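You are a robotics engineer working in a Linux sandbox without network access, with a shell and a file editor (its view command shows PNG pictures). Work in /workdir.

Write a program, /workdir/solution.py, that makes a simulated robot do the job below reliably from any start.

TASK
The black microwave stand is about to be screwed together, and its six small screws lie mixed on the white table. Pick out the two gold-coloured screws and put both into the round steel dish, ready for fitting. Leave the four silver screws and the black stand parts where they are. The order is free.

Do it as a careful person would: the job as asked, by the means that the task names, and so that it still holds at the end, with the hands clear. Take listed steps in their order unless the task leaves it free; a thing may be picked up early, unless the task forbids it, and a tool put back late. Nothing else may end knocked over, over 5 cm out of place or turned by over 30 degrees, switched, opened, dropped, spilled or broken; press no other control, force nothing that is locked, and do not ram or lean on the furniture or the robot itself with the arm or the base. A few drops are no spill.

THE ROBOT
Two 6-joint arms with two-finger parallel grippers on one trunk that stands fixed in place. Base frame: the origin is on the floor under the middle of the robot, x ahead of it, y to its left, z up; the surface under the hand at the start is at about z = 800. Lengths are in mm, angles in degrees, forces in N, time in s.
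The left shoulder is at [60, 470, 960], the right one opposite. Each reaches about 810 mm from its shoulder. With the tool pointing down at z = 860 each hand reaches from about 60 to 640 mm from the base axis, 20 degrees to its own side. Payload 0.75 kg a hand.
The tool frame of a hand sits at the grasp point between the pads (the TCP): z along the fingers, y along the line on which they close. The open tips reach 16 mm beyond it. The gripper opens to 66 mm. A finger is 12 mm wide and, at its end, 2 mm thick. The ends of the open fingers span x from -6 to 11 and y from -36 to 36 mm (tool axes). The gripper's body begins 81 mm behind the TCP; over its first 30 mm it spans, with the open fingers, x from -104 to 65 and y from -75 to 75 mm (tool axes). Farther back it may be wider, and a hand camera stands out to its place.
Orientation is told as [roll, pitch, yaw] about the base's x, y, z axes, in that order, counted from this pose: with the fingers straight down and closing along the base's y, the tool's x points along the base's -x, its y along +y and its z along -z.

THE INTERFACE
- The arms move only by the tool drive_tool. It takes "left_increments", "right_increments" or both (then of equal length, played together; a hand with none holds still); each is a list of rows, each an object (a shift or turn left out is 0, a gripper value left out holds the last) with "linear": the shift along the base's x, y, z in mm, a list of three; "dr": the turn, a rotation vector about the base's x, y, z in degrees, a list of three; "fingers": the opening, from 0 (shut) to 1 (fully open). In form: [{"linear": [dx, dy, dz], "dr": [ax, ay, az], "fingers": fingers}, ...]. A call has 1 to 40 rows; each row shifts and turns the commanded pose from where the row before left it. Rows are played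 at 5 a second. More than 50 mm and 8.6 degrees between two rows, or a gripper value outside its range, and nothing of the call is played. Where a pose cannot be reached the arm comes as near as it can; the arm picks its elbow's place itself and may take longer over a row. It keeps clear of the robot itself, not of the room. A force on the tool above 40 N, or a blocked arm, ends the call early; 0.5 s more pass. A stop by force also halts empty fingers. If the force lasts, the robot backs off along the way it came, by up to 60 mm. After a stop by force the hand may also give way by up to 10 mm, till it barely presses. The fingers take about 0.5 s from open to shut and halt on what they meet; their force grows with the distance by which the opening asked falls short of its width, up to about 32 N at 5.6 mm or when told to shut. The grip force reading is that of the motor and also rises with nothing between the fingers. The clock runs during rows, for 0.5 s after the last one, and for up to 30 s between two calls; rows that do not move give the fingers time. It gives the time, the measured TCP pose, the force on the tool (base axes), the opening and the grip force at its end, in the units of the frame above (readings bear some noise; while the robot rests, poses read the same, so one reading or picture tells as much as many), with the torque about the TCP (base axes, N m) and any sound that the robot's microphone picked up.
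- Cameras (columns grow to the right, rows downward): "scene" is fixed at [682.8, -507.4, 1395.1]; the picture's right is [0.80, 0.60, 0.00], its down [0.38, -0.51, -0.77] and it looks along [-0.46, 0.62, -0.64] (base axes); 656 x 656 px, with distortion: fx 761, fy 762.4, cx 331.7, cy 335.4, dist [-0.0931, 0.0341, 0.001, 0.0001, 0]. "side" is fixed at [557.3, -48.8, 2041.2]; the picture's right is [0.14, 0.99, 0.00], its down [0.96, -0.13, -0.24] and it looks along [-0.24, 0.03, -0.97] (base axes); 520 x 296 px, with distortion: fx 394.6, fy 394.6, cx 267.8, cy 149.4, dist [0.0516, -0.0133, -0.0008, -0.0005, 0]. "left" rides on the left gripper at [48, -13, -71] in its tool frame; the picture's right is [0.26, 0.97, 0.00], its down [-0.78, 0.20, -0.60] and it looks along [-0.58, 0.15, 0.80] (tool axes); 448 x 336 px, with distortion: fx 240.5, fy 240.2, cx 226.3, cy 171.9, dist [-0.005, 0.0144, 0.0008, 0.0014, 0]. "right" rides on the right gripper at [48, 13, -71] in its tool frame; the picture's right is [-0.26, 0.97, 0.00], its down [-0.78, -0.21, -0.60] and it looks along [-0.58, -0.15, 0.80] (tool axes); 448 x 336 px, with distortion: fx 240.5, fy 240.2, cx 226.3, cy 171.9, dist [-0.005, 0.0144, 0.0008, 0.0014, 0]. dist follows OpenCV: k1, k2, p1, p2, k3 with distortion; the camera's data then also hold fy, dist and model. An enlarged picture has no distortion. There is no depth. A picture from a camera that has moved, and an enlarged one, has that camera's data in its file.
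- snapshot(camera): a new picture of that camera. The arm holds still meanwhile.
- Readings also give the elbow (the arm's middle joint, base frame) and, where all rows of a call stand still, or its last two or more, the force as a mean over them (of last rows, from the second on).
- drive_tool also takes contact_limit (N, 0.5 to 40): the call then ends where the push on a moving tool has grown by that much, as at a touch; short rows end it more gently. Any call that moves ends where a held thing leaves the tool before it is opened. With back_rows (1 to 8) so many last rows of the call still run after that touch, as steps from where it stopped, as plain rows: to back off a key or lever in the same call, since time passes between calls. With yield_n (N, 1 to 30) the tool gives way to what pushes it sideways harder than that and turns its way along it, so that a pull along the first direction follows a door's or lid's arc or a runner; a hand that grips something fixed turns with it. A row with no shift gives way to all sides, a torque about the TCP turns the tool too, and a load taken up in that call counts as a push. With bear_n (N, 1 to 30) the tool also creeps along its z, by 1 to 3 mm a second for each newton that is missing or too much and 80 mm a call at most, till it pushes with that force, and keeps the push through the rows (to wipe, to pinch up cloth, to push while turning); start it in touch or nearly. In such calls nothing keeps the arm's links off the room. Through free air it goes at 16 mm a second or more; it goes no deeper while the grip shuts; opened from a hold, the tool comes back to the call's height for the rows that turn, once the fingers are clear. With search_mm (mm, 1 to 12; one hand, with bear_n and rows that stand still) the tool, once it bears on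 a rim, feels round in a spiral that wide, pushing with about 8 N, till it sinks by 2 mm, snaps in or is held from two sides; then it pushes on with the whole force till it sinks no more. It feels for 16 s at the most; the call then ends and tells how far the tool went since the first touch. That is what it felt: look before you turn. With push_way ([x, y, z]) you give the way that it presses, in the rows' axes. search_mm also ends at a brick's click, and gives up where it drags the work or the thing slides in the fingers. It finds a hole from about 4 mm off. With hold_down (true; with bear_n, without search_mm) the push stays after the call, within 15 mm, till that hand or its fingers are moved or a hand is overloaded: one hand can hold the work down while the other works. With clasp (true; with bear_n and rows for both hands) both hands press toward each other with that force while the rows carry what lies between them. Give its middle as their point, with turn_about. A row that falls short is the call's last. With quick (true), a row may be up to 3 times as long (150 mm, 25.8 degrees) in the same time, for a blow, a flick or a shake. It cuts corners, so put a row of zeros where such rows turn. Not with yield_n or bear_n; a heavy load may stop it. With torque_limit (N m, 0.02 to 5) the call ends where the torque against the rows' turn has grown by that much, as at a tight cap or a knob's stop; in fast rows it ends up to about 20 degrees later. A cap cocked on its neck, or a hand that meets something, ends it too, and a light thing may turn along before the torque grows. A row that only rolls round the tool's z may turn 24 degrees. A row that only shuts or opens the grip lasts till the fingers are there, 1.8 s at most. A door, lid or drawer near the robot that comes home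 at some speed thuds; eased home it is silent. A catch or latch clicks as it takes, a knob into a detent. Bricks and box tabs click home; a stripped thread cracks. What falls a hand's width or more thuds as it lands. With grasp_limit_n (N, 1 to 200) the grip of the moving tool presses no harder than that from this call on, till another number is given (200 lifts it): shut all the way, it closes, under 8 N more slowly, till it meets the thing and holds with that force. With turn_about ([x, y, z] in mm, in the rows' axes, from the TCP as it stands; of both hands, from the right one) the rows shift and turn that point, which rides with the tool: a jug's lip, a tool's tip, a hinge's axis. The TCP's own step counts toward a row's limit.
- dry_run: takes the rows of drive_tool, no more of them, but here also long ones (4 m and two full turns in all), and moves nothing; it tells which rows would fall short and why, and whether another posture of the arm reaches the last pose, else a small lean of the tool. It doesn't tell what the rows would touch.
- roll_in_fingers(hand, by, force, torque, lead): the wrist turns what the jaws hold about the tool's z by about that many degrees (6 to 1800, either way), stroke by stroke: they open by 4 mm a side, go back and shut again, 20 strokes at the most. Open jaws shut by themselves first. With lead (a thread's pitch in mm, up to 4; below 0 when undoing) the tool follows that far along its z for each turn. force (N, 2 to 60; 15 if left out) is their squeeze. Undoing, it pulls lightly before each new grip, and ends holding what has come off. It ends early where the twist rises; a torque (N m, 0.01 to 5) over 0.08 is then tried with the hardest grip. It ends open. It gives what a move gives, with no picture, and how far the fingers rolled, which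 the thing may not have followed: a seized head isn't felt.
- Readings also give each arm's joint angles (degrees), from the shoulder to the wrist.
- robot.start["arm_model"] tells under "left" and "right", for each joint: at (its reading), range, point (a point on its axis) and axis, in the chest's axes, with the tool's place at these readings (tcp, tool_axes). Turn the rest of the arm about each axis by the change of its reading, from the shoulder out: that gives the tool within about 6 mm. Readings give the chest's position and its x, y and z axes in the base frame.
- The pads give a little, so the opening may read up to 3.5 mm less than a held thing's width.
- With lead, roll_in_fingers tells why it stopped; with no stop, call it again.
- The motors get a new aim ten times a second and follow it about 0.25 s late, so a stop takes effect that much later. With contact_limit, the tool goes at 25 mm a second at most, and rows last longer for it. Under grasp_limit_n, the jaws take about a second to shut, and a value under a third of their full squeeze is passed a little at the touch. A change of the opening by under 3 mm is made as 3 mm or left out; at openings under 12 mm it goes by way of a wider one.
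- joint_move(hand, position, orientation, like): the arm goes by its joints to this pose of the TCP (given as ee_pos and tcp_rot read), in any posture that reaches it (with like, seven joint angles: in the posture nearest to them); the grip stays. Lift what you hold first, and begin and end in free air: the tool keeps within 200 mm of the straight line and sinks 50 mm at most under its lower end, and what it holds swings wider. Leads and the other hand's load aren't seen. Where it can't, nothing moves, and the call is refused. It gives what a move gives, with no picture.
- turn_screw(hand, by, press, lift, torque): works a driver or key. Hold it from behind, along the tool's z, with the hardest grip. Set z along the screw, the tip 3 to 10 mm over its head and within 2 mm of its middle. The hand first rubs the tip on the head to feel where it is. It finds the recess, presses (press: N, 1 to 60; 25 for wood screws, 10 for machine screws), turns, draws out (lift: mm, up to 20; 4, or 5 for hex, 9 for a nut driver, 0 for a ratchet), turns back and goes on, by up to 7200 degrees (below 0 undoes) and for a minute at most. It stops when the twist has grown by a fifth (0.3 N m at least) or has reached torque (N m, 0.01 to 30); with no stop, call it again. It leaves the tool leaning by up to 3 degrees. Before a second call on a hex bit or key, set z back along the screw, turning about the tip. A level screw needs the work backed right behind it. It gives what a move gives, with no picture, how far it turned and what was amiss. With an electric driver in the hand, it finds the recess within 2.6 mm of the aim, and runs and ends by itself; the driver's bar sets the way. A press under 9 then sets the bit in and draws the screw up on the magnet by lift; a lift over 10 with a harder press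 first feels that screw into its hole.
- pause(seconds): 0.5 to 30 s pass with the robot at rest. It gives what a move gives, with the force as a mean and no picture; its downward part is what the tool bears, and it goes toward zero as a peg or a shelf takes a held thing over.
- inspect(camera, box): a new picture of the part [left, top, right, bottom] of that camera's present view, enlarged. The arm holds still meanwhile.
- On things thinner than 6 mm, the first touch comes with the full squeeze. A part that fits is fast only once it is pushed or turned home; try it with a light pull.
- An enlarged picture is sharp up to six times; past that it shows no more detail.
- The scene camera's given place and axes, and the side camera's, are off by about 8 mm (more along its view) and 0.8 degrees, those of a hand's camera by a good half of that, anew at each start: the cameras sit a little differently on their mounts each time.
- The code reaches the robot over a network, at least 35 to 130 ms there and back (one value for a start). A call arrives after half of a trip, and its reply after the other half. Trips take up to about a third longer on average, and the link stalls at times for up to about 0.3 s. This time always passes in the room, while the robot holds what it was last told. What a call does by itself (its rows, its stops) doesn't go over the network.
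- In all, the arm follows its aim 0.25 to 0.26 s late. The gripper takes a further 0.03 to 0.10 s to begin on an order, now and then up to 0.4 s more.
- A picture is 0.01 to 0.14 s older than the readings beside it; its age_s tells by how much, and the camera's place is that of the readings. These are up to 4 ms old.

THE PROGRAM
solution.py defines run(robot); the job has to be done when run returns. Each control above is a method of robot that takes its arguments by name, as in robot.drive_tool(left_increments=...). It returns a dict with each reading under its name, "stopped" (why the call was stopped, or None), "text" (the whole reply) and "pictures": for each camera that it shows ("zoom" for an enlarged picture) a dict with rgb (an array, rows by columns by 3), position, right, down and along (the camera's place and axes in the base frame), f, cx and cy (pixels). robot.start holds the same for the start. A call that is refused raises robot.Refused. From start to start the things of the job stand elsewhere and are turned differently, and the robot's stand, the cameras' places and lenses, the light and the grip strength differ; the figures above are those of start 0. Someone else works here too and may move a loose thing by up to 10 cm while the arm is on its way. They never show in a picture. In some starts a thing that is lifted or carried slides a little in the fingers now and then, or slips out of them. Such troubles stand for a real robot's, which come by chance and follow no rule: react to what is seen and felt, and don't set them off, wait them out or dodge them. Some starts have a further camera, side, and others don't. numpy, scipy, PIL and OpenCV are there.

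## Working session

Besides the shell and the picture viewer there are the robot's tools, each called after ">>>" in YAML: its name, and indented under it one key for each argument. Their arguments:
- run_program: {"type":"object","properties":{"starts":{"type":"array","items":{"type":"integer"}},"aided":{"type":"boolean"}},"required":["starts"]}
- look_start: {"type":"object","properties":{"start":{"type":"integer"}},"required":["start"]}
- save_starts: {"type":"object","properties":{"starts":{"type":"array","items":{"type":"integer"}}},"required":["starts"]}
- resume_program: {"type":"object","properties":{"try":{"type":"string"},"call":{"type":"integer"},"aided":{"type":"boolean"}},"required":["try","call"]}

Start 0 reads:
time_s: 0.0
left_ee_pos: [339.6, 102.4, 1027.6]
left_tcp_rot: [0.5, 0.4, 0.0]
left_contact_force: [0.7, 0.4, -0.5]
left_moment: [0.05, 0.06, 0.0]
left_grip_width: 66.0
left_gripper_force: 0.0
left_joint angles: [52.8, 21.3, 0.0, 66.9, 0.0, 92.5, 52.7]
left_elbow: [159.1, 339.0, 1217.9]
right_ee_pos: [370.8, -193.8, 1027.9]
right_tcp_rot: [-0.5, 0.5, 0.1]
right_contact_force: [0.7, 0.1, 0.0]
right_moment: [-0.02, 0.06, -0.01]
right_grip_width: 66.0
right_gripper_force: 0.0
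right_joint angles: [41.6, 11.5, 0.0, 81.2, 0.0, 87.9, 41.5]
right_elbow: [147.9, -390.9, 1242.0]
chest position: [-0.1, 0.1, 960.1]
chest axes: [[1.0, 0.0, 0.0], [0.0, 1.0, 0.0], [0.0, 0.0, 1.0]]
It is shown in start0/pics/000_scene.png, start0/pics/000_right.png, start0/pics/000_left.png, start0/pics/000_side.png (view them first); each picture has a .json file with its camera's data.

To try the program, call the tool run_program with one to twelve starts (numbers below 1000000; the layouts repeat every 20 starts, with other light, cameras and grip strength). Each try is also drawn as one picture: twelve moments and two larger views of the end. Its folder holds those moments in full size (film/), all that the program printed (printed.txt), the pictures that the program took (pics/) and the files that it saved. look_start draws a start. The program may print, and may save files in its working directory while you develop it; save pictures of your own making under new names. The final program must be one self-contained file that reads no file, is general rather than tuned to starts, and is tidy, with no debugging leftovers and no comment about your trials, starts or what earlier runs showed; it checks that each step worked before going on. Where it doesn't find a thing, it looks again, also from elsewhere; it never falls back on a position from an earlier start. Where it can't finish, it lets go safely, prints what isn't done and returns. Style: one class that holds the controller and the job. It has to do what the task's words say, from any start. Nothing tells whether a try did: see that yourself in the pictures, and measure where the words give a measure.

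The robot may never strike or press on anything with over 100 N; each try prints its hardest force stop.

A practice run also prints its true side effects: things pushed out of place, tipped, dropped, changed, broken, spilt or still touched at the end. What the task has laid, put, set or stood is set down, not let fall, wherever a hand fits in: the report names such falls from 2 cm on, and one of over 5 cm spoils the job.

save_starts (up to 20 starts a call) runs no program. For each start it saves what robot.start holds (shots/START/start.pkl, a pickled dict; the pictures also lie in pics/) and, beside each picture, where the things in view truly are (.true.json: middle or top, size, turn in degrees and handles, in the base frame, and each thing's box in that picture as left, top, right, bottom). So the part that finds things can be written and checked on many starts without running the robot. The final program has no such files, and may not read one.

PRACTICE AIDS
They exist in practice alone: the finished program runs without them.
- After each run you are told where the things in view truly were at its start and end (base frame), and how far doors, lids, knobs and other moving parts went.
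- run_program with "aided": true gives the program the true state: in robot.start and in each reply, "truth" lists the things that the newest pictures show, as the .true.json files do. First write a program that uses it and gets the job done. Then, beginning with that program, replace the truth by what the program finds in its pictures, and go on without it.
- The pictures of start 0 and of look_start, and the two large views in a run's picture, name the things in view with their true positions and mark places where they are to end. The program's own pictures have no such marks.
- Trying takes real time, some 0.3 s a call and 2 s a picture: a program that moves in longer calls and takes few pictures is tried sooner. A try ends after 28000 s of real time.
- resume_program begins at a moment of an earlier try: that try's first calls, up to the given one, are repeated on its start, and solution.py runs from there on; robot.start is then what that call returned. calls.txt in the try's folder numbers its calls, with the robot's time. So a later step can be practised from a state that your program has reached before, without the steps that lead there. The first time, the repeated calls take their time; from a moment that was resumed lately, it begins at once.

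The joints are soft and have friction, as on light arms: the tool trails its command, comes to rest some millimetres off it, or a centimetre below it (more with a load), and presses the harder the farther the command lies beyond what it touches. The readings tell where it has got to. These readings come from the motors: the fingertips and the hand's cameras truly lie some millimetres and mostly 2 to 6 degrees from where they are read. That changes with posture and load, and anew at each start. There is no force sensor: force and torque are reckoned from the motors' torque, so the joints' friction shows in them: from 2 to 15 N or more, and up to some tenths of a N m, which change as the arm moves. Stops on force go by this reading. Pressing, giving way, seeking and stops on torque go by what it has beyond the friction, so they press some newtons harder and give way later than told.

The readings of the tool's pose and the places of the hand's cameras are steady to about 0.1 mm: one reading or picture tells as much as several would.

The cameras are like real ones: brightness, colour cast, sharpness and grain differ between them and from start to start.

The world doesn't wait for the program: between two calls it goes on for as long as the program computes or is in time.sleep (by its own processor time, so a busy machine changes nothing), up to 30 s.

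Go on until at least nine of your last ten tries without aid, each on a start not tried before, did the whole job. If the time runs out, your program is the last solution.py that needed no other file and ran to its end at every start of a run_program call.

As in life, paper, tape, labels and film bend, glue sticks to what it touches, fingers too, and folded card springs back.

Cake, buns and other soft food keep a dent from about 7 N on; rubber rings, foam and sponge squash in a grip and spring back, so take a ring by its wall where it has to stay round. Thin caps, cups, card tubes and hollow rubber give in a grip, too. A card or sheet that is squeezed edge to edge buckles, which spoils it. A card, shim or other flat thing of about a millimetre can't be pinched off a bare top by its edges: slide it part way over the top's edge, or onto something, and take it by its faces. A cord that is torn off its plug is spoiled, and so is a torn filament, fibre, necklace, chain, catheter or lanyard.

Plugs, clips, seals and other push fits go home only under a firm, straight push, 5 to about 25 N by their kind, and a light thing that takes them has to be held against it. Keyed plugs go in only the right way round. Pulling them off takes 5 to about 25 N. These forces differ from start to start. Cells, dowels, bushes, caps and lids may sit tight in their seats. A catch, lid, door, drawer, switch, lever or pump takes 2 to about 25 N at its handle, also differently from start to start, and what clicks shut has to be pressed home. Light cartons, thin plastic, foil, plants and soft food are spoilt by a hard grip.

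```bash
cd /workdir; ls -laR . | head -50; cat start0/pics/*.json; nproc; free -g; python3 -c "import cv2, numpy, scipy; print(cv2.__version__, numpy.__version__, scipy.__version__)"
```

```text
.:
total 16
drwxr-xr-x  4 agent agent 4096 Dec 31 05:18 .
drwxr-xr-x 22 root  root  4096 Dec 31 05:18 ..
drwxr-xr-x  2 agent agent 4096 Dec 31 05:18 pics
drwxr-xr-x  3 agent agent 4096 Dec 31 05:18 start0

./pics:
total 8
drwxr-xr-x 2 agent agent 4096 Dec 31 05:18 .
drwxr-xr-x 4 agent agent 4096 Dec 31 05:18 ..

./start0:
total 12
drwxr-xr-x 3 agent agent 4096 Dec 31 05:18 .
drwxr-xr-x 4 agent agent 4096 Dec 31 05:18 ..
drwxr-xr-x 2 agent agent 4096 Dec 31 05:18 pics

./start0/pics:
total 1204
drwxr-xr-x 2 agent agent   4096 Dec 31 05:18 .
drwxr-xr-x 3 agent agent   4096 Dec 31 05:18 ..
-rw-r--r-- 1 agent agent    270 Jan  1  1970 000_left.json
-rw-r--r-- 1 agent agent 227466 Jan  1  1970 000_left.png
-rw-r--r-- 1 agent agent    276 Jan  1  1970 000_right.json
-rw-r--r-- 1 agent agent 177108 Jan  1  1970 000_right.png
-rw-r--r-- 1 agent agent    271 Jan  1  1970 000_scene.json
-rw-r--r-- 1 agent agent 610385 Jan  1  1970 000_scene.png
-rw-r--r-- 1 agent agent    275 Jan  1  1970 000_side.json
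-rw-r--r-- 1 agent agent 181937 Jan  1  1970 000_side.png
{"position": [292.1, 88.4, 1098.8], "right": [-0.256, 0.9667, 0.0104], "down": [0.7804, 0.2004, 0.5922], "along": [0.5704, 0.1598, -0.8057], "f": 240.5, "cx": 226.3, "cy": 171.9, "fy": 240.2, "dist": [-0.005, 0.0144, 0.0008, 0.0014, 0], "model": "radial", "age_s": 0.11}{"position": [324.0, -181.1, 1099.6], "right": [0.2537, 0.9672, -0.0111], "down": [0.7819, -0.1984, 0.5909], "along": [0.5694, -0.1587, -0.8067], "f": 240.5, "cx": 226.3, "cy": 171.9, "fy": 240.2, "dist": [-0.005, 0.0144, 0.0008, 0.0014, 0], "model": "radial", "age_s": 0.121}{"position": [682.8, -507.4, 1395.1], "right": [0.8019, 0.5975, 0.0], "down": [0.3825, -0.5134, -0.7682], "along": [-0.459, 0.616, -0.6402], "f": 761.0, "cx": 331.7, "cy": 335.4, "fy": 762.4, "dist": [-0.0931, 0.0341, 0.001, 0.0001, 0], "model": "radial", "age_s": 0.105}{"position": [557.3, -48.8, 2041.2], "right": [0.1381, 0.9904, 0.0], "down": [0.9606, -0.1339, -0.2437], "along": [-0.2414, 0.0337, -0.9698], "f": 394.6, "cx": 267.8, "cy": 149.4, "fy": 394.6, "dist": [0.0516, -0.0133, -0.0008, -0.0005, 0], "model": "radial", "age_s": 0.105}2
               total        used        free      shared  buff/cache   available
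Mem:               3           0           3           0           0           3
Swap:              0           0           0
4.12.0 2.3.5 1.16.1
```

View /workdir/start0/pics/000_scene.png

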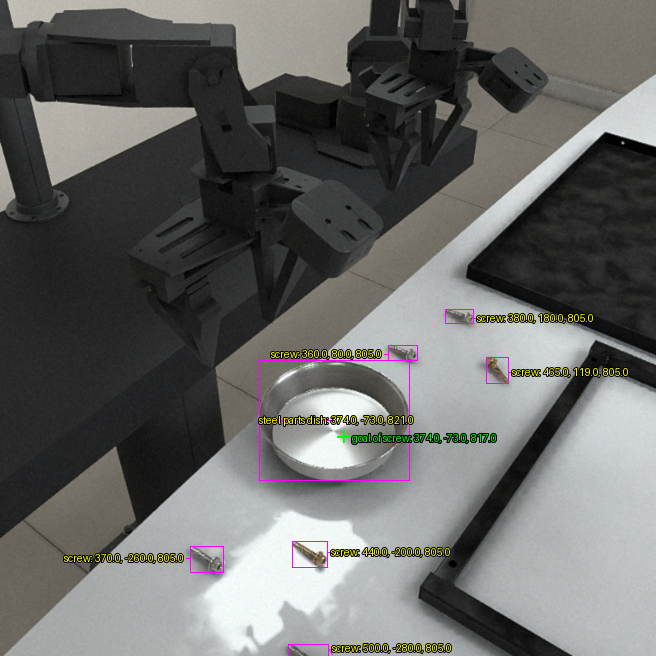

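View /workdir/start0/pics/000_right.png

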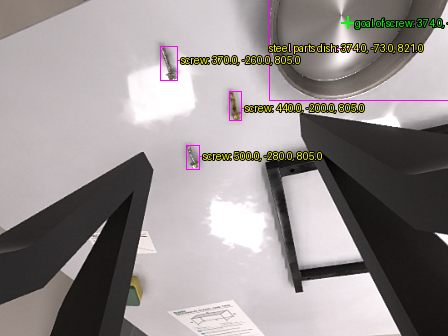

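View /workdir/start0/pics/000_left.png

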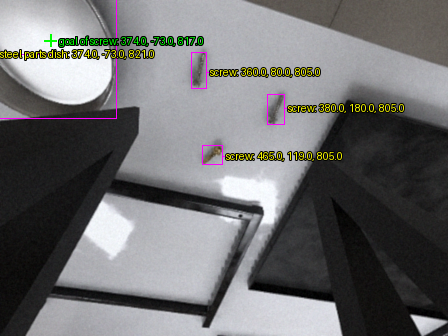

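View /workdir/start0/pics/000_side.png

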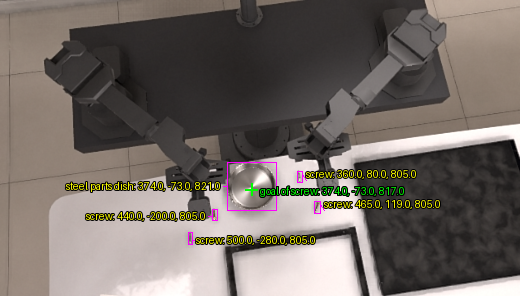

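>>> save_starts:
  starts: [0,1,2,3,4,5,6,7,8,9,10,11,12,13,14,15,16,17,18,19]

```text
shots/0: start.pkl, pics/000_scene.true.json, pics/000_right.true.json, pics/000_left.true.json, pics/000_side.true.json
shots/1: start.pkl, pics/000_scene.true.json, pics/000_right.true.json, pics/000_left.true.json, pics/000_side.true.json
shots/2: start.pkl, pics/000_scene.true.json, pics/000_right.true.json, pics/000_left.true.json, pics/000_side.true.json
shots/3: start.pkl, pics/000_scene.true.json, pics/000_right.true.json, pics/000_left.true.json, pics/000_side.true.json
shots/4: start.pkl, pics/000_scene.true.json, pics/000_right.true.json, pics/000_left.true.json, pics/000_side.true.json
shots/5: start.pkl, pics/000_scene.true.json, pics/000_right.true.json, pics/000_left.true.json, pics/000_side.true.json
shots/6: start.pkl, pics/000_scene.true.json, pics/000_right.true.json, pics/000_left.true.json, pics/000_side.true.json
shots/7: start.pkl, pics/000_scene.true.json, pics/000_right.true.json, pics/000_left.true.json, pics/000_side.true.json
shots/8: start.pkl, pics/000_scene.true.json, pics/000_right.true.json, pics/000_left.true.json, pics/000_side.true.json
shots/9: start.pkl, pics/000_scene.true.json, pics/000_right.true.json, pics/000_left.true.json, pics/000_side.true.json
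shots/10: start.pkl, pics/000_scene.true.json, pics/000_right.true.json, pics/000_left.true.json, pics/000_side.true.json
shots/11: start.pkl, pics/000_scene.true.json, pics/000_right.true.json, pics/000_left.true.json, pics/000_side.true.json
shots/12: start.pkl, pics/000_scene.true.json, pics/000_right.true.json, pics/000_left.true.json, pics/000_side.true.json
shots/13: start.pkl, pics/000_scene.true.json, pics/000_right.true.json, pics/000_left.true.json, pics/000_side.true.json
shots/14: start.pkl, pics/000_scene.true.json, pics/000_right.true.json, pics/000_left.true.json, pics/000_side.true.json
shots/15: start.pkl, pics/000_scene.true.json, pics/000_right.true.json, pics/000_left.true.json, pics/000_side.true.json
shots/16: start.pkl, pics/000_scene.true.json, pics/000_right.true.json, pics/000_left.true.json, pics/000_side.true.json
shots/17: start.pkl, pics/000_scene.true.json, pics/000_right.true.json, pics/000_left.true.json, pics/000_side.true.json
shots/18: start.pkl, pics/000_scene.true.json, pics/000_right.true.json, pics/000_left.true.json, pics/000_side.true.json
shots/19: start.pkl, pics/000_scene.true.json, pics/000_right.true.json, pics/000_left.true.json, pics/000_side.true.json
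```

```bash
cd /workdir; ls shots/0/pics; cat shots/0/pics/000_scene.true.json; echo; cat shots/0/pics/000_side.true.json; python3 -c "
import pickle
d=pickle.load(open('shots/0/start.pkl','rb'))
for k,v in d.items():
    if k=='pictures':
        for c,p in v.items(): print(c,{a:(b if a!='rgb' else b.shape) for a,b in p.items()})
    else: print(k,v)
"
```

```text
000_left.json
000_left.png
000_left.true.json
000_right.json
000_right.png
000_right.true.json
000_scene.json
000_scene.png
000_scene.true.json
000_side.json
000_side.png
000_side.true.json
{"time_s": 0.0, "things": [{"name": "screw", "centre": [440.0, -200.0, 805.0], "size": [14.0, 14.0, 36.0], "yaw": 90.0, "tilt": 82, "foot_top_z": [794.0, 816.0], "box": [292, 541, 327, 567]}, {"name": "steel parts dish", "centre": [374.0, -73.0, 821.0], "size": [150.0, 146.0, 42.0], "yaw": -65.0, "tilt": 0, "foot_top_z": [800.0, 842.0], "box": [259, 360, 409, 480]}, {"name": "screw", "centre": [465.0, 119.0, 805.0], "size": [14.0, 14.0, 36.0], "yaw": -116.0, "tilt": 82, "foot_top_z": [794.0, 816.0], "box": [486, 357, 508, 383]}, {"name": "screw", "centre": [360.0, 80.0, 805.0], "size": [14.0, 14.0, 36.0], "yaw": 90.0, "tilt": 82, "foot_top_z": [794.0, 816.0], "box": [388, 345, 417, 360]}, {"name": "screw", "centre": [370.0, -260.0, 805.0], "size": [14.0, 14.0, 36.0], "yaw": 90.0, "tilt": 82, "foot_top_z": [794.0, 816.0], "box": [190, 546, 223, 572]}, {"name": "screw", "centre": [380.0, 180.0, 805.0], "size": [14.0, 14.0, 36.0], "yaw": 90.0, "tilt": 82, "foot_top_z": [794.0, 816.0], "box": [445, 309, 473, 323]}, {"name": "screw", "centre": [500.0, -280.0, 805.0], "size": [14.0, 14.0, 36.0], "yaw": 90.0, "tilt": 82, "foot_top_z": [794.0, 816.0], "box": [288, 644, 328, 676]}]}
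{"time_s": 0.0, "things": [{"name": "screw", "centre": [440.0, -200.0, 805.0], "size": [14.0, 14.0, 36.0], "yaw": 90.0, "tilt": 82, "foot_top_z": [794.0, 816.0], "box": [212, 209, 217, 220]}, {"name": "steel parts dish", "centre": [374.0, -73.0, 821.0], "size": [150.0, 146.0, 42.0], "yaw": -65.0, "tilt": 0, "foot_top_z": [800.0, 842.0], "box": [227, 162, 276, 210]}, {"name": "screw", "centre": [465.0, 119.0, 805.0], "size": [14.0, 14.0, 36.0], "yaw": -116.0, "tilt": 82, "foot_top_z": [794.0, 816.0], "box": [314, 201, 320, 213]}, {"name": "screw", "centre": [360.0, 80.0, 805.0], "size": [14.0, 14.0, 36.0], "yaw": 90.0, "tilt": 82, "foot_top_z": [794.0, 816.0], "box": [297, 171, 302, 182]}, {"name": "screw", "centre": [370.0, -260.0, 805.0], "size": [14.0, 14.0, 36.0], "yaw": 90.0, "tilt": 82, "foot_top_z": [794.0, 816.0]}, {"name": "screw", "centre": [380.0, 180.0, 805.0], "size": [14.0, 14.0, 36.0], "yaw": 90.0, "tilt": 82, "foot_top_z": [794.0, 816.0]}, {"name": "screw", "centre": [500.0, -280.0, 805.0], "size": [14.0, 14.0, 36.0], "yaw": 90.0, "tilt": 82, "foot_top_z": [794.0, 816.0], "box": [188, 232, 192, 244]}]}stopped None
text time_s: 0.0
left_ee_pos: [339.6, 102.4, 1027.6]
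left_tcp_rot: [0.5, 0.4, 0.0]
left_contact_force: [0.7, 0.4, -0.5]
left_moment: [0.05, 0.06, 0.0]
left_grip_width: 66.0
left_gripper_force: 0.0
left_joint angles: [52.8, 21.3, 0.0, 66.9, 0.0, 92.5, 52.7]
left_elbow: [159.1, 339.0, 1217.9]
right_ee_pos: [370.8, -193.8, 1027.9]
right_tcp_rot: [-0.5, 0.5, 0.1]
right_contact_force: [0.7, 0.1, 0.0]
right_moment: [-0.02, 0.06, -0.01]
right_grip_width: 66.0
right_gripper_force: 0.0
right_joint angles: [41.6, 11.5, 0.0, 81.2, 0.0, 87.9, 41.5]
right_elbow: [147.9, -390.9, 1242.0]
chest position: [-0.1, 0.1, 960.1]
chest axes: [[1.0, 0.0, 0.0], [0.0, 1.0, 0.0], [0.0, 0.0, 1.0]]
time_s 0.0
left_ee_pos [339.6, 102.4, 1027.6]
left_tcp_rot [0.5, 0.4, 0.0]
left_contact_force [0.7, 0.4, -0.5]
left_moment [0.05, 0.06, 0.0]
left_grip_width 66.0
left_gripper_force 0.0
left_joint angles [52.8, 21.3, 0.0, 66.9, 0.0, 92.5, 52.7]
left_elbow [159.1, 339.0, 1217.9]
right_ee_pos [370.8, -193.8, 1027.9]
right_tcp_rot [-0.5, 0.5, 0.1]
right_contact_force [0.7, 0.1, 0.0]
right_moment [-0.02, 0.06, -0.01]
right_grip_width 66.0
right_gripper_force 0.0
right_joint angles [41.6, 11.5, 0.0, 81.2, 0.0, 87.9, 41.5]
right_elbow [147.9, -390.9, 1242.0]
chest position [-0.1, 0.1, 960.1]
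chest axes [[1.0, 0.0, 0.0], [0.0, 1.0, 0.0], [0.0, 0.0, 1.0]]
scene {'position': array([ 682.8, -507.4, 1395.1]), 'right': array([0.8019, 0.5975, 0.    ]), 'down': array([ 0.3825, -0.5134, -0.7682]), 'along': array([-0.459 ,  0.616 , -0.6402]), 'f': 761.0, 'cx': 331.7, 'cy': 335.4, 'fy': 762.4, 'dist': array([-0.0931,  0.0341,  0.001 ,  0.0001,  0.    ]), 'model': 'radial', 'age_s': 0.105, 'rgb': (656, 656, 3)}
right {'position': array([ 324. , -181.1, 1099.6]), 'right': array([ 0.2537,  0.9672, -0.0111]), 'down': array([ 0.7819, -0.1984,  0.5909]), 'along': array([ 0.5694, -0.1587, -0.8067]), 'f': 240.5, 'cx': 226.3, 'cy': 171.9, 'fy': 240.2, 'dist': array([-0.005 ,  0.0144,  0.0008,  0.0014,  0.    ]), 'model': 'radial', 'age_s': 0.121, 'rgb': (336, 448, 3)}
left {'position': array([ 292.1,   88.4, 1098.8]), 'right': array([-0.256 ,  0.9667,  0.0104]), 'down': array([0.7804, 0.2004, 0.5922]), 'along': array([ 0.5704,  0.1598, -0.8057]), 'f': 240.5, 'cx': 226.3, 'cy': 171.9, 'fy': 240.2, 'dist': array([-0.005 ,  0.0144,  0.0008,  0.0014,  0.    ]), 'model': 'radial', 'age_s': 0.11, 'rgb': (336, 448, 3)}
side {'position': array([ 557.3,  -48.8, 2041.2]), 'right': array([0.1381, 0.9904, 0.    ]), 'down': array([ 0.9606, -0.1339, -0.2437]), 'along': array([-0.2414,  0.0337, -0.9698]), 'f': 394.6, 'cx': 267.8, 'cy': 149.4, 'fy': 394.6, 'dist': array([ 0.0516, -0.0133, -0.0008, -0.0005,  0.    ]), 'model': 'radial', 'age_s': 0.105, 'rgb': (296, 520, 3)}
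arm_model {'left': {'at': [52.76, 21.29, 0.0, 66.92, 0.0, 92.47, 52.66], 'range': [[-175.0, 175.0], [-104.0, 70.0], [0.0, 0.0], [2.0, 178.0], [-175.0, 175.0], [-105.0, 126.0], [-175.0, 175.0]], 'point': [[60.0, 470.0, -48.0], [60.0, 470.0, 0.0], [60.0, 470.0, 0.0], [159.5, 339.1, 257.9], [280.5, 180.0, 264.2], [341.0, 100.4, 267.3], [340.2, 101.4, 162.6]], 'axis': [[0.0, 0.0, -1.0], [0.7961, 0.6052, 0.0], [0.0, 0.0, 0.0], [0.7961, 0.6052, 0.0], [-0.6049, 0.7957, -0.0313], [0.7961, 0.6052, 0.0], [0.0071, -0.0094, 0.9999]], 'slides': [False, False, False, False, False, False, False], 'tcp': [339.6, 102.3, 67.6], 'tool_axes': [[-1.0, 0.0009, 0.0063], [0.0009, 1.0, 0.0094], [-0.0063, 0.0094, -0.9999]]}, 'right': {'at': [41.62, 11.52, 0.0, 81.24, 0.0, 87.93, 41.49], 'range': [[-175.0, 175.0], [-104.0, 70.0], [0.0, 0.0], [2.0, 178.0], [-175.0, 175.0], [-105.0, 126.0], [-175.0, 175.0]], 'point': [[60.0, -470.0, -48.1], [60.0, -470.0, 0.0], [60.0, -470.0, 0.0], [148.4, -391.5, 282.1], [297.7, -258.8, 272.5], [372.4, -192.4, 267.7], [371.5, -193.3, 162.9]], 'axis': [[0.0, 0.0, 1.0], [-0.6642, 0.7475, 0.0], [0.0, 0.0, 0.0], [-0.6642, 0.7475, 0.0], [0.7467, 0.6634, -0.048], [-0.6642, 0.7475, 0.0], [-0.0089, -0.0079, -0.9999]], 'slides': [False, False, False, False, False, False, False], 'tcp': [370.7, -194.0, 67.9], 'tool_axes': [[-1.0, -0.0015, 0.0081], [-0.0015, 1.0, -0.0079], [-0.0081, -0.0079, -0.9999]]}}
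```

```bash
cd /workdir; mkdir -p dev; cat > dev/common.py <<'E'
import pickle, json, glob, os, numpy as np, cv2
def load(s):
    d=pickle.load(open(f'/workdir/shots/{s}/start.pkl','rb'))
    th={}
    for f in glob.glob(f'/workdir/shots/{s}/pics/*.true.json'):
        cam=os.path.basename(f).split('_')[1].split('.')[0]
        for t in json.load(open(f))['things']:
            k=(t['name'],tuple(t['centre']))
            e=th.setdefault(k,dict(t,boxes={}))
            if 'box' in t: e['boxes'][cam]=t['box']
    return d,list(th.values())
E
python3 -c "
import sys; sys.path.insert(0,'dev')
from common import *
for s in range(20):
    d,th=load(s)
    print(s,d['left_ee_pos'],d['left_tcp_rot'],d['right_ee_pos'],d['right_tcp_rot'],d['chest position'],[(c,p['rgb'].shape[:2],p['f']) for c,p in d['pictures'].items()], d['pictures']['scene']['position'])
    for t in sorted(th,key=lambda t:(t['name'],t['centre'][1])): print('    ',t['name'],t['centre'],t['size'],t['yaw'],t['tilt'],list(t['boxes']))
"
python3 -c "
import sys; sys.path.insert(0,'dev')
from common import *
for k in range(4):
    rows=[]
    for s in range(k*5,k*5+5):
        d,th=load(s)
        ims=[]
        for c in ['scene','left','right','side']:
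            if c in d['pictures']:
                im=d['pictures'][c]['rgb']; h,w=im.shape[:2]; sc=min(450/w,340/h)
                im=cv2.resize(im,None,fx=sc,fy=sc,interpolation=cv2.INTER_AREA)
            else: im=np.zeros((1,1,3),np.uint8)
            o=np.zeros((340,450,3),np.uint8); o[:im.shape[0],:im.shape[1]]=im[:340,:450]; ims.append(o)
        rows.append(np.hstack(ims))
    cv2.imwrite(f'dev/m{k}.png',np.vstack(rows)[:,:,::-1])
"
```

```text
0 [339.6, 102.4, 1027.6] [0.5, 0.4, 0.0] [370.8, -193.8, 1027.9] [-0.5, 0.5, 0.1] [-0.1, 0.1, 960.1] [('scene', (656, 656), 761.0), ('right', (336, 448), 240.5), ('left', (336, 448), 240.5), ('side', (296, 520), 394.6)] [ 682.8 -507.4 1395.1]
     screw [500.0, -280.0, 805.0] [14.0, 14.0, 36.0] 90.0 82 ['side', 'scene', 'right']
     screw [370.0, -260.0, 805.0] [14.0, 14.0, 36.0] 90.0 82 ['scene', 'right']
     screw [440.0, -200.0, 805.0] [14.0, 14.0, 36.0] 90.0 82 ['side', 'scene', 'right']
     screw [360.0, 80.0, 805.0] [14.0, 14.0, 36.0] 90.0 82 ['side', 'scene', 'left']
     screw [465.0, 119.0, 805.0] [14.0, 14.0, 36.0] -116.0 82 ['side', 'scene', 'left']
     screw [380.0, 180.0, 805.0] [14.0, 14.0, 36.0] 90.0 82 ['scene', 'left']
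     steel parts dish [374.0, -73.0, 821.0] [150.0, 146.0, 42.0] -65.0 0 ['side', 'scene', 'right', 'left']
1 [368.4, 198.5, 1028.6] [0.4, 0.5, -0.1] [322.5, -146.9, 1057.0] [-0.6, 0.4, 0.0] [0.0, -0.0, 960.2] [('scene', (656, 656), 762.4), ('right', (336, 448), 240.5), ('left', (336, 448), 240.5), ('side', (296, 520), 394.6)] [ 854.6    3.3 1525.2]
     screw [550.0, -230.0, 805.0] [14.0, 14.0, 36.0] 90.0 82 ['side', 'scene', 'right']
     screw [420.0, -210.0, 805.0] [14.0, 14.0, 36.0] 90.0 82 ['side', 'scene', 'right']
     screw [490.0, -150.0, 805.0] [14.0, 14.0, 36.0] 90.0 82 ['side', 'scene', 'right']
     screw [410.0, 130.0, 805.0] [14.0, 14.0, 36.0] 90.0 82 ['scene', 'right', 'left']
     screw [515.0, 169.0, 805.0] [14.0, 14.0, 36.0] -116.0 82 ['side', 'scene', 'right', 'left']
     screw [430.0, 230.0, 805.0] [14.0, 14.0, 36.0] 90.0 82 ['scene', 'left']
     steel parts dish [432.0, -15.0, 821.0] [150.0, 146.0, 42.0] -92.0 0 ['side', 'scene', 'right', 'left']
2 [335.6, 114.1, 1028.0] [0.5, 0.4, -0.1] [325.3, -140.6, 1060.5] [-0.6, 0.4, 0.0] [-0.0, 0.0, 960.0] [('scene', (656, 656), 731.8), ('right', (336, 448), 240.5), ('left', (336, 448), 240.5), ('side', (296, 520), 394.6)] [ 832.3  348.6 1360.4]
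     screw [500.0, -230.0, 805.0] [14.0, 14.0, 36.0] 90.0 82 ['scene', 'right']
     screw [370.0, -210.0, 805.0] [14.0, 14.0, 36.0] 90.0 82 ['scene', 'right']
     screw [440.0, -150.0, 805.0] [14.0, 14.0, 36.0] 90.0 82 ['side', 'scene', 'right']
     screw [360.0, 130.0, 805.0] [14.0, 14.0, 36.0] 90.0 82 ['scene', 'right', 'left']
     screw [465.0, 169.0, 805.0] [14.0, 14.0, 36.0] -116.0 82 ['side', 'scene', 'left']
     screw [380.0, 230.0, 805.0] [14.0, 14.0, 36.0] 90.0 82 ['side', 'scene', 'left']
     steel parts dish [372.0, -11.0, 821.0] [150.0, 146.0, 42.0] 79.0 0 ['side', 'scene', 'right', 'left']
3 [297.9, 192.6, 1108.3] [0.5, 0.3, 0.0] [270.4, -103.3, 1062.6] [-0.5, 0.3, 0.1] [-0.1, -0.0, 959.9] [('scene', (656, 656), 775.2), ('right', (336, 448), 240.5), ('left', (336, 448), 240.5), ('side', (296, 520), 382.0)] [ 943.6 -132.6 1331.5]
     screw [500.0, -180.0, 805.0] [14.0, 14.0, 36.0] 90.0 82 ['side', 'scene', 'right']
     screw [370.0, -160.0, 805.0] [14.0, 14.0, 36.0] 90.0 82 ['scene', 'right']
     screw [440.0, -100.0, 805.0] [14.0, 14.0, 36.0] 90.0 82 ['side', 'scene', 'right', 'left']
     screw [360.0, 180.0, 805.0] [14.0, 14.0, 36.0] 90.0 82 ['side', 'scene', 'left']
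     screw [465.0, 219.0, 805.0] [14.0, 14.0, 36.0] -116.0 82 ['side', 'scene', 'left']
     screw [380.0, 280.0, 805.0] [14.0, 14.0, 36.0] 90.0 82 ['side', 'scene', 'left']
     steel parts dish [439.0, 19.0, 821.0] [150.0, 146.0, 42.0] -10.0 0 ['side', 'scene', 'right', 'left']
4 [270.1, 106.2, 1076.9] [0.5, 0.2, 0.0] [365.4, -204.6, 1048.4] [-0.5, 0.5, 0.0] [0.0, 0.1, 959.9] [('scene', (656, 656), 805.1), ('right', (336, 448), 240.5), ('left', (336, 448), 240.5), ('side', (296, 520), 354.0)] [1072.   215.7 1727.7]
     screw [500.0, -230.0, 805.0] [14.0, 14.0, 36.0] 90.0 82 ['side', 'scene', 'right']
     screw [370.0, -210.0, 805.0] [14.0, 14.0, 36.0] 90.0 82 ['side', 'scene', 'right']
     screw [440.0, -150.0, 805.0] [14.0, 14.0, 36.0] 90.0 82 ['side', 'scene', 'right', 'left']
     screw [360.0, 130.0, 805.0] [14.0, 14.0, 36.0] 90.0 82 ['scene', 'left']
     screw [465.0, 169.0, 805.0] [14.0, 14.0, 36.0] -116.0 82 ['side', 'scene', 'left']
     screw [380.0, 230.0, 805.0] [14.0, 14.0, 36.0] 90.0 82 ['side', 'scene', 'left']
     steel parts dish [403.0, -44.0, 821.0] [150.0, 146.0, 42.0] -7.0 0 ['side', 'scene', 'right', 'left']
5 [319.5, 152.3, 1028.4] [0.3, 0.4, 0.0] [312.0, -168.1, 1113.4] [-0.4, 0.2, 0.1] [0.0, -0.2, 960.0] [('scene', (656, 656), 755.5), ('right', (336, 448), 240.5), ('left', (336, 448), 240.5), ('side', (296, 520), 394.6)] [ 753.8  -33.2 1563.5]
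     screw [500.0, -229.0, 805.0] [14.0, 14.0, 36.0] 90.0 82 ['side', 'scene', 'right']
     screw [370.0, -209.0, 805.0] [14.0, 14.0, 36.0] 90.0 82 ['scene', 'right']
     screw [440.0, -149.0, 805.0] [14.0, 14.0, 36.0] 90.0 82 ['side', 'scene', 'right']
     screw [360.0, 131.0, 805.0] [14.0, 14.0, 36.0] 90.0 82 ['side', 'scene', 'left']
     screw [465.0, 169.0, 805.0] [14.0, 14.0, 36.0] -116.0 82 ['side', 'scene', 'left']
     screw [380.0, 231.0, 805.0] [14.0, 14.0, 36.0] 90.0 82 ['scene', 'left']
     steel parts dish [398.0, -21.0, 821.0] [150.0, 146.0, 42.0] -157.0 0 ['side', 'scene', 'right', 'left']
6 [333.5, 117.9, 1027.7] [0.6, 0.5, -0.1] [319.3, -153.0, 1054.2] [-0.4, 0.2, 0.1] [-0.0, 0.0, 960.1] [('scene', (656, 656), 756.5), ('right', (336, 448), 240.5), ('left', (336, 448), 240.5), ('side', (296, 520), 394.6)] [ 804.2  379.  1353.1]
     screw [500.0, -280.0, 805.0] [14.0, 14.0, 36.0] 90.0 82 ['side', 'scene', 'right']
     screw [370.0, -260.0, 805.0] [14.0, 14.0, 36.0] 90.0 82 ['scene', 'right']
     screw [440.0, -200.0, 805.0] [14.0, 14.0, 36.0] 90.0 82 ['side', 'scene', 'right']
     screw [360.0, 80.0, 805.0] [14.0, 14.0, 36.0] 90.0 82 ['side', 'scene', 'right', 'left']
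     screw [465.0, 119.0, 805.0] [14.0, 14.0, 36.0] -116.0 82 ['side', 'scene', 'left']
     screw [380.0, 180.0, 805.0] [14.0, 14.0, 36.0] 90.0 82 ['side', 'scene', 'left']
     steel parts dish [424.0, -76.0, 821.0] [150.0, 146.0, 42.0] -155.0 0 ['side', 'scene', 'right', 'left']
7 [343.4, 87.9, 1027.1] [0.6, 0.5, 0.0] [320.2, -150.1, 1052.2] [-0.3, 0.3, 0.1] [-0.0, 0.0, 960.2] [('scene', (656, 656), 729.7), ('right', (336, 448), 240.5), ('left', (336, 448), 240.5), ('side', (296, 520), 394.6)] [ 638.7 -505.6 1434.4]
     leg frame [740.0, 24.0, 809.0] [400.0, 400.0, 19.0] 90.0 0 ['side', 'scene', 'right', 'left']
     screw [500.0, -280.0, 805.0] [14.0, 14.0, 36.0] 90.0 82 ['side', 'scene', 'right']
     screw [370.0, -260.0, 805.0] [14.0, 14.0, 36.0] 90.0 82 ['side', 'scene', 'right']
     screw [440.0, -200.0, 805.0] [14.0, 14.0, 36.0] 90.0 82 ['side', 'scene', 'right']
     screw [360.0, 80.0, 805.0] [14.0, 14.0, 36.0] 90.0 82 ['scene', 'right', 'left']
     screw [465.0, 119.0, 805.0] [14.0, 14.0, 36.0] -116.0 82 ['side', 'scene', 'right', 'left']
     screw [380.0, 180.0, 805.0] [14.0, 14.0, 36.0] 90.0 82 ['side', 'scene', 'left']
     steel parts dish [369.0, -59.0, 821.0] [150.0, 146.0, 42.0] -76.0 0 ['side', 'scene', 'right', 'left']
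8 [326.9, 136.9, 1028.2] [0.5, 0.4, 0.0] [276.0, -89.9, 1052.7] [-0.7, 0.3, 0.1] [-0.1, 0.1, 959.9] [('scene', (656, 656), 780.1), ('right', (336, 448), 240.5), ('left', (336, 448), 240.5), ('side', (296, 520), 360.1)] [ 283.2  604.1 1407.2]
     screw [500.0, -230.0, 805.0] [14.0, 14.0, 36.0] 90.0 82 ['side', 'scene', 'right']
     screw [370.0, -210.0, 805.0] [14.0, 14.0, 36.0] 90.0 82 ['side', 'right']
     screw [440.0, -150.0, 805.0] [14.0, 14.0, 36.0] 90.0 82 ['side', 'scene', 'right']
     screw [360.0, 130.0, 805.0] [14.0, 14.0, 36.0] 90.0 82 ['side', 'scene', 'right', 'left']
     screw [465.0, 169.0, 805.0] [14.0, 14.0, 36.0] -116.0 82 ['side', 'scene', 'right', 'left']
     screw [380.0, 230.0, 805.0] [14.0, 14.0, 36.0] 90.0 82 ['scene', 'left']
     steel parts dish [385.0, -31.0, 821.0] [150.0, 146.0, 42.0] -68.0 0 ['side', 'scene', 'right', 'left']
9 [285.0, 54.7, 1089.3] [0.8, 0.4, 0.0] [291.9, -201.0, 1128.1] [-0.3, 0.3, 0.1] [-0.0, -0.0, 960.1] [('scene', (656, 656), 743.2), ('right', (336, 448), 240.5), ('left', (336, 448), 240.5), ('side', (296, 520), 385.2)] [ 788.2 -330.4 1456.5]
     screw [500.0, -279.0, 805.0] [14.0, 14.0, 36.0] 90.0 82 ['side', 'scene', 'right']
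     screw [370.0, -259.0, 805.0] [14.0, 14.0, 36.0] 90.0 82 ['side', 'scene', 'right']
     screw [440.0, -199.0, 805.0] [14.0, 14.0, 36.0] 90.0 82 ['side', 'scene', 'right', 'left']
     screw [360.0, 81.0, 805.0] [14.0, 14.0, 36.0] 90.0 82 ['scene', 'right', 'left']
     screw [465.0, 119.0, 805.0] [14.0, 14.0, 36.0] -116.0 82 ['side', 'scene', 'right', 'left']
     screw [380.0, 181.0, 805.0] [14.0, 14.0, 36.0] 90.0 82 ['side', 'scene', 'left']
     steel parts dish [415.0, -85.0, 821.0] [150.0, 146.0, 42.0] 174.0 0 ['side', 'scene', 'right', 'left']
10 [297.4, 193.0, 1109.0] [0.4, 0.4, -0.1] [338.6, -104.0, 1048.1] [-0.6, 0.5, 0.0] [0.0, 0.1, 960.1] [('scene', (656, 656), 705.8), ('right', (336, 448), 240.5), ('left', (336, 448), 240.5), ('side', (296, 520), 394.6)] [ 752.  -130.7 1539. ]
     screw [500.0, -180.0, 805.0] [14.0, 14.0, 36.0] 90.0 82 ['side', 'scene', 'right']
     screw [370.0, -160.0, 805.0] [14.0, 14.0, 36.0] 90.0 82 ['side', 'scene', 'right']
     screw [440.0, -100.0, 805.0] [14.0, 14.0, 36.0] 90.0 82 ['side', 'scene', 'right', 'left']
     screw [360.0, 180.0, 805.0] [14.0, 14.0, 36.0] 90.0 82 ['side', 'scene', 'left']
     screw [465.0, 219.0, 805.0] [14.0, 14.0, 36.0] -116.0 82 ['side', 'scene', 'left']
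     screw [380.0, 280.0, 805.0] [14.0, 14.0, 36.0] 90.0 82 ['side', 'scene', 'left']
     steel parts dish [410.0, 40.0, 821.0] [150.0, 146.0, 42.0] 115.0 0 ['side', 'scene', 'right', 'left']
11 [343.0, 240.1, 1053.9] [0.5, 0.5, 0.0] [339.8, -98.6, 1027.1] [-0.7, 0.4, 0.1] [-0.1, 0.2, 960.0] [('scene', (656, 656), 709.8), ('right', (336, 448), 240.5), ('left', (336, 448), 240.5), ('side', (296, 520), 394.6)] [ 626.  -270.8 1583. ]
     screw [550.0, -179.0, 805.0] [14.0, 14.0, 36.0] 90.0 82 ['side', 'scene', 'right']
     screw [420.0, -159.0, 805.0] [14.0, 14.0, 36.0] 90.0 82 ['side', 'scene', 'right']
     screw [490.0, -99.0, 805.0] [14.0, 14.0, 36.0] 90.0 82 ['side', 'scene', 'right']
     screw [410.0, 181.0, 805.0] [14.0, 14.0, 36.0] 90.0 82 ['scene', 'left']
     screw [515.0, 219.0, 805.0] [14.0, 14.0, 36.0] -116.0 82 ['side', 'scene', 'left']
     screw [429.0, 281.0, 805.0] [14.0, 14.0, 36.0] 90.0 82 ['side', 'scene', 'left']
     steel parts dish [429.0, 33.0, 821.0] [150.0, 146.0, 42.0] -158.0 0 ['side', 'scene', 'right', 'left']
12 [367.7, 198.5, 1028.3] [0.4, 0.5, -0.1] [274.1, -94.4, 1079.9] [-0.5, 0.3, 0.1] [0.2, 0.1, 959.9] [('scene', (656, 656), 805.1), ('right', (336, 448), 240.5), ('left', (336, 448), 240.5), ('side', (296, 520), 394.6)] [ 948.  -148.6 1331.1]
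     leg frame [740.0, 74.0, 809.0] [400.0, 400.0, 19.0] 90.0 0 ['side', 'scene', 'right', 'left']
     screw [500.0, -230.0, 805.0] [14.0, 14.0, 36.0] 90.0 82 ['side', 'scene', 'right']
     screw [370.0, -210.0, 805.0] [14.0, 14.0, 36.0] 90.0 82 ['side', 'scene', 'right']
     screw [440.0, -150.0, 805.0] [14.0, 14.0, 36.0] 90.0 82 ['side', 'scene', 'right']
     screw [360.0, 130.0, 805.0] [14.0, 14.0, 36.0] 90.0 82 ['side', 'scene', 'right', 'left']
     screw [465.0, 169.0, 805.0] [14.0, 14.0, 36.0] -116.0 82 ['side', 'scene', 'left']
     screw [380.0, 230.0, 805.0] [14.0, 14.0, 36.0] 90.0 82 ['side', 'scene', 'left']
     steel parts dish [433.0, -18.0, 821.0] [150.0, 146.0, 42.0] -93.0 0 ['side', 'scene', 'right', 'left']
13 [368.4, 198.6, 1027.7] [0.5, 0.5, -0.1] [333.3, -119.2, 1027.7] [-0.6, 0.4, 0.1] [-0.1, -0.0, 959.9] [('scene', (656, 656), 735.6), ('right', (336, 448), 240.5), ('left', (336, 448), 240.5), ('side', (296, 520), 394.6)] [ 735.4   49.3 1580.8]
     leg frame [740.0, 74.0, 809.0] [400.0, 400.0, 19.0] 90.0 0 ['side', 'scene', 'right', 'left']
     screw [500.0, -230.0, 805.0] [14.0, 14.0, 36.0] 90.0 82 ['side', 'scene', 'right']
     screw [370.0, -210.0, 805.0] [14.0, 14.0, 36.0] 90.0 82 ['side', 'scene', 'right']
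     screw [440.0, -150.0, 805.0] [14.0, 14.0, 36.0] 90.0 82 ['side', 'scene', 'right']
     screw [360.0, 130.0, 805.0] [14.0, 14.0, 36.0] 90.0 82 ['side', 'scene', 'right', 'left']
     screw [465.0, 169.0, 805.0] [14.0, 14.0, 36.0] -116.0 82 ['side', 'scene', 'left']
     screw [380.0, 230.0, 805.0] [14.0, 14.0, 36.0] 90.0 82 ['scene', 'left']
     steel parts dish [378.0, 15.0, 821.0] [150.0, 146.0, 42.0] 17.0 0 ['side', 'scene', 'right', 'left']
14 [328.5, 132.6, 1060.7] [0.6, 0.5, 0.0] [323.9, -144.1, 1028.5] [-0.5, 0.3, 0.0] [-0.0, -0.0, 960.0] [('scene', (656, 656), 726.1), ('right', (336, 448), 240.5), ('left', (336, 448), 240.5), ('side', (296, 520), 386.7)] [ 761.9  447.9 1350.1]
     screw [500.0, -229.0, 805.0] [14.0, 14.0, 36.0] 90.0 82 ['side', 'scene', 'right']
     screw [370.0, -209.0, 805.0] [14.0, 14.0, 36.0] 90.0 82 ['scene', 'right']
     screw [440.0, -149.0, 805.0] [14.0, 14.0, 36.0] 90.0 82 ['side', 'scene', 'right']
     screw [360.0, 131.0, 805.0] [14.0, 14.0, 36.0] 90.0 82 ['side', 'scene', 'left']
     screw [465.0, 169.0, 805.0] [14.0, 14.0, 36.0] -116.0 82 ['side', 'scene', 'left']
     screw [380.0, 231.0, 805.0] [14.0, 14.0, 36.0] 90.0 82 ['scene', 'left']
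     steel parts dish [361.0, 6.0, 821.0] [150.0, 146.0, 42.0] -103.0 0 ['side', 'scene', 'right', 'left']
15 [368.6, 198.5, 1027.8] [0.6, 0.5, -0.1] [339.4, -100.2, 1027.1] [-0.6, 0.5, 0.1] [-0.1, -0.2, 959.9] [('scene', (656, 656), 697.3), ('right', (336, 448), 240.5), ('left', (336, 448), 240.5), ('side', (296, 520), 394.6)] [ 787.7 -215.3 1470.5]
     leg frame [740.0, 124.0, 809.0] [400.0, 400.0, 19.0] 90.0 0 ['side', 'scene', 'right', 'left']
     screw [500.0, -180.0, 805.0] [14.0, 14.0, 36.0] 90.0 82 ['side', 'scene', 'right']
     screw [370.0, -160.0, 805.0] [14.0, 14.0, 36.0] 90.0 82 ['side', 'scene', 'right']
     screw [440.0, -100.0, 805.0] [14.0, 14.0, 36.0] 90.0 82 ['side', 'scene', 'right']
     screw [360.0, 180.0, 805.0] [14.0, 14.0, 36.0] 90.0 82 ['side', 'scene', 'left']
     screw [465.0, 219.0, 805.0] [14.0, 14.0, 36.0] -116.0 82 ['side', 'scene', 'left']
     screw [380.0, 280.0, 805.0] [14.0, 14.0, 36.0] 90.0 82 ['scene', 'left']
     steel parts dish [364.0, 46.0, 821.0] [150.0, 146.0, 42.0] 16.0 0 ['side', 'scene', 'right', 'left']
16 [262.2, 125.5, 1072.3] [0.5, 0.0, 0.1] [273.6, -96.5, 1073.0] [-0.6, 0.4, 0.1] [-0.2, 0.2, 960.0] [('scene', (656, 656), 718.7), ('right', (336, 448), 240.5), ('left', (336, 448), 240.5), ('side', (296, 520), 394.6)] [ 678.5 -419.3 1405.2]
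     screw [500.0, -179.0, 805.0] [14.0, 14.0, 36.0] 90.0 82 ['side', 'scene', 'right']
     screw [370.0, -159.0, 805.0] [14.0, 14.0, 36.0] 90.0 82 ['side', 'scene', 'right', 'left']
     screw [440.0, -99.0, 805.0] [14.0, 14.0, 36.0] 90.0 82 ['side', 'scene', 'right']
     screw [360.0, 181.0, 805.0] [14.0, 14.0, 36.0] 90.0 82 ['side', 'scene', 'right', 'left']
     screw [465.0, 219.0, 805.0] [14.0, 14.0, 36.0] -116.0 82 ['side', 'scene', 'left']
     screw [379.0, 281.0, 805.0] [14.0, 14.0, 36.0] 90.0 82 ['side', 'scene', 'left']
     steel parts dish [418.0, 64.0, 821.0] [150.0, 146.0, 42.0] 174.0 0 ['side', 'scene', 'right', 'left']
17 [346.2, 74.0, 1026.4] [0.6, 0.6, -0.1] [324.0, -143.4, 1028.1] [-0.5, 0.5, 0.1] [-0.0, -0.1, 960.0] [('scene', (656, 656), 789.6), ('right', (336, 448), 240.5), ('left', (336, 448), 240.5), ('side', (296, 520), 394.6)] [ 764.6 -444.3 1391.2]
     leg frame [740.0, 24.0, 809.0] [400.0, 400.0, 19.0] 90.0 0 ['side', 'scene', 'right', 'left']
     screw [500.0, -280.0, 805.0] [14.0, 14.0, 36.0] 90.0 82 ['side', 'scene', 'right']
     screw [370.0, -260.0, 805.0] [14.0, 14.0, 36.0] 90.0 82 ['scene', 'right']
     screw [440.0, -200.0, 805.0] [14.0, 14.0, 36.0] 90.0 82 ['side', 'scene', 'right']
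     screw [360.0, 80.0, 805.0] [14.0, 14.0, 36.0] 90.0 82 ['scene', 'right', 'left']
     screw [465.0, 119.0, 805.0] [14.0, 14.0, 36.0] -116.0 82 ['side', 'scene', 'right', 'left']
     screw [380.0, 180.0, 805.0] [14.0, 14.0, 36.0] 90.0 82 ['side', 'scene', 'left']
     steel parts dish [422.0, -62.0, 821.0] [150.0, 146.0, 42.0] -35.0 0 ['side', 'scene', 'right', 'left']
18 [272.6, 98.6, 1082.7] [0.5, 0.4, -0.1] [314.3, -163.5, 1083.2] [-0.5, 0.3, 0.1] [0.1, -0.0, 960.0] [('scene', (656, 656), 718.2), ('right', (336, 448), 240.5), ('left', (336, 448), 240.5), ('side', (296, 520), 394.6)] [ 699.1  193.6 1571.9]
     screw [500.0, -230.0, 805.0] [14.0, 14.0, 36.0] 90.0 82 ['scene', 'right']
     screw [370.0, -210.0, 805.0] [14.0, 14.0, 36.0] 90.0 82 ['side', 'scene', 'right']
     screw [440.0, -150.0, 805.0] [14.0, 14.0, 36.0] 90.0 82 ['side', 'scene', 'right']
     screw [360.0, 130.0, 805.0] [14.0, 14.0, 36.0] 90.0 82 ['scene', 'left']
     screw [465.0, 169.0, 805.0] [14.0, 14.0, 36.0] -116.0 82 ['side', 'scene', 'left']
     screw [380.0, 230.0, 805.0] [14.0, 14.0, 36.0] 90.0 82 ['scene', 'left']
     steel parts dish [405.0, -4.0, 821.0] [150.0, 146.0, 42.0] -117.0 0 ['side', 'scene', 'right', 'left']
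19 [272.2, 99.7, 1059.8] [0.5, 0.4, 0.0] [322.5, -145.7, 1028.3] [-0.5, 0.4, 0.1] [0.1, -0.1, 960.1] [('scene', (656, 656), 718.7), ('right', (336, 448), 240.5), ('left', (336, 448), 240.5), ('side', (296, 520), 394.6)] [ 920.6 -305.4 1361.8]
     screw [550.0, -280.0, 805.0] [14.0, 14.0, 36.0] 90.0 82 ['side', 'scene', 'right']
     screw [420.0, -260.0, 805.0] [14.0, 14.0, 36.0] 90.0 82 ['scene', 'right']
     screw [490.0, -200.0, 805.0] [14.0, 14.0, 36.0] 90.0 82 ['side', 'scene', 'right']
     screw [410.0, 80.0, 805.0] [14.0, 14.0, 36.0] 90.0 82 ['side', 'scene', 'right', 'left']
     screw [515.0, 119.0, 805.0] [14.0, 14.0, 36.0] -116.0 82 ['side', 'scene', 'left']
     screw [430.0, 180.0, 805.0] [14.0, 14.0, 36.0] 90.0 82 ['side', 'scene', 'left']
     steel parts dish [426.0, -41.0, 821.0] [150.0, 146.0, 42.0] 77.0 0 ['side', 'scene', 'right', 'left']
```

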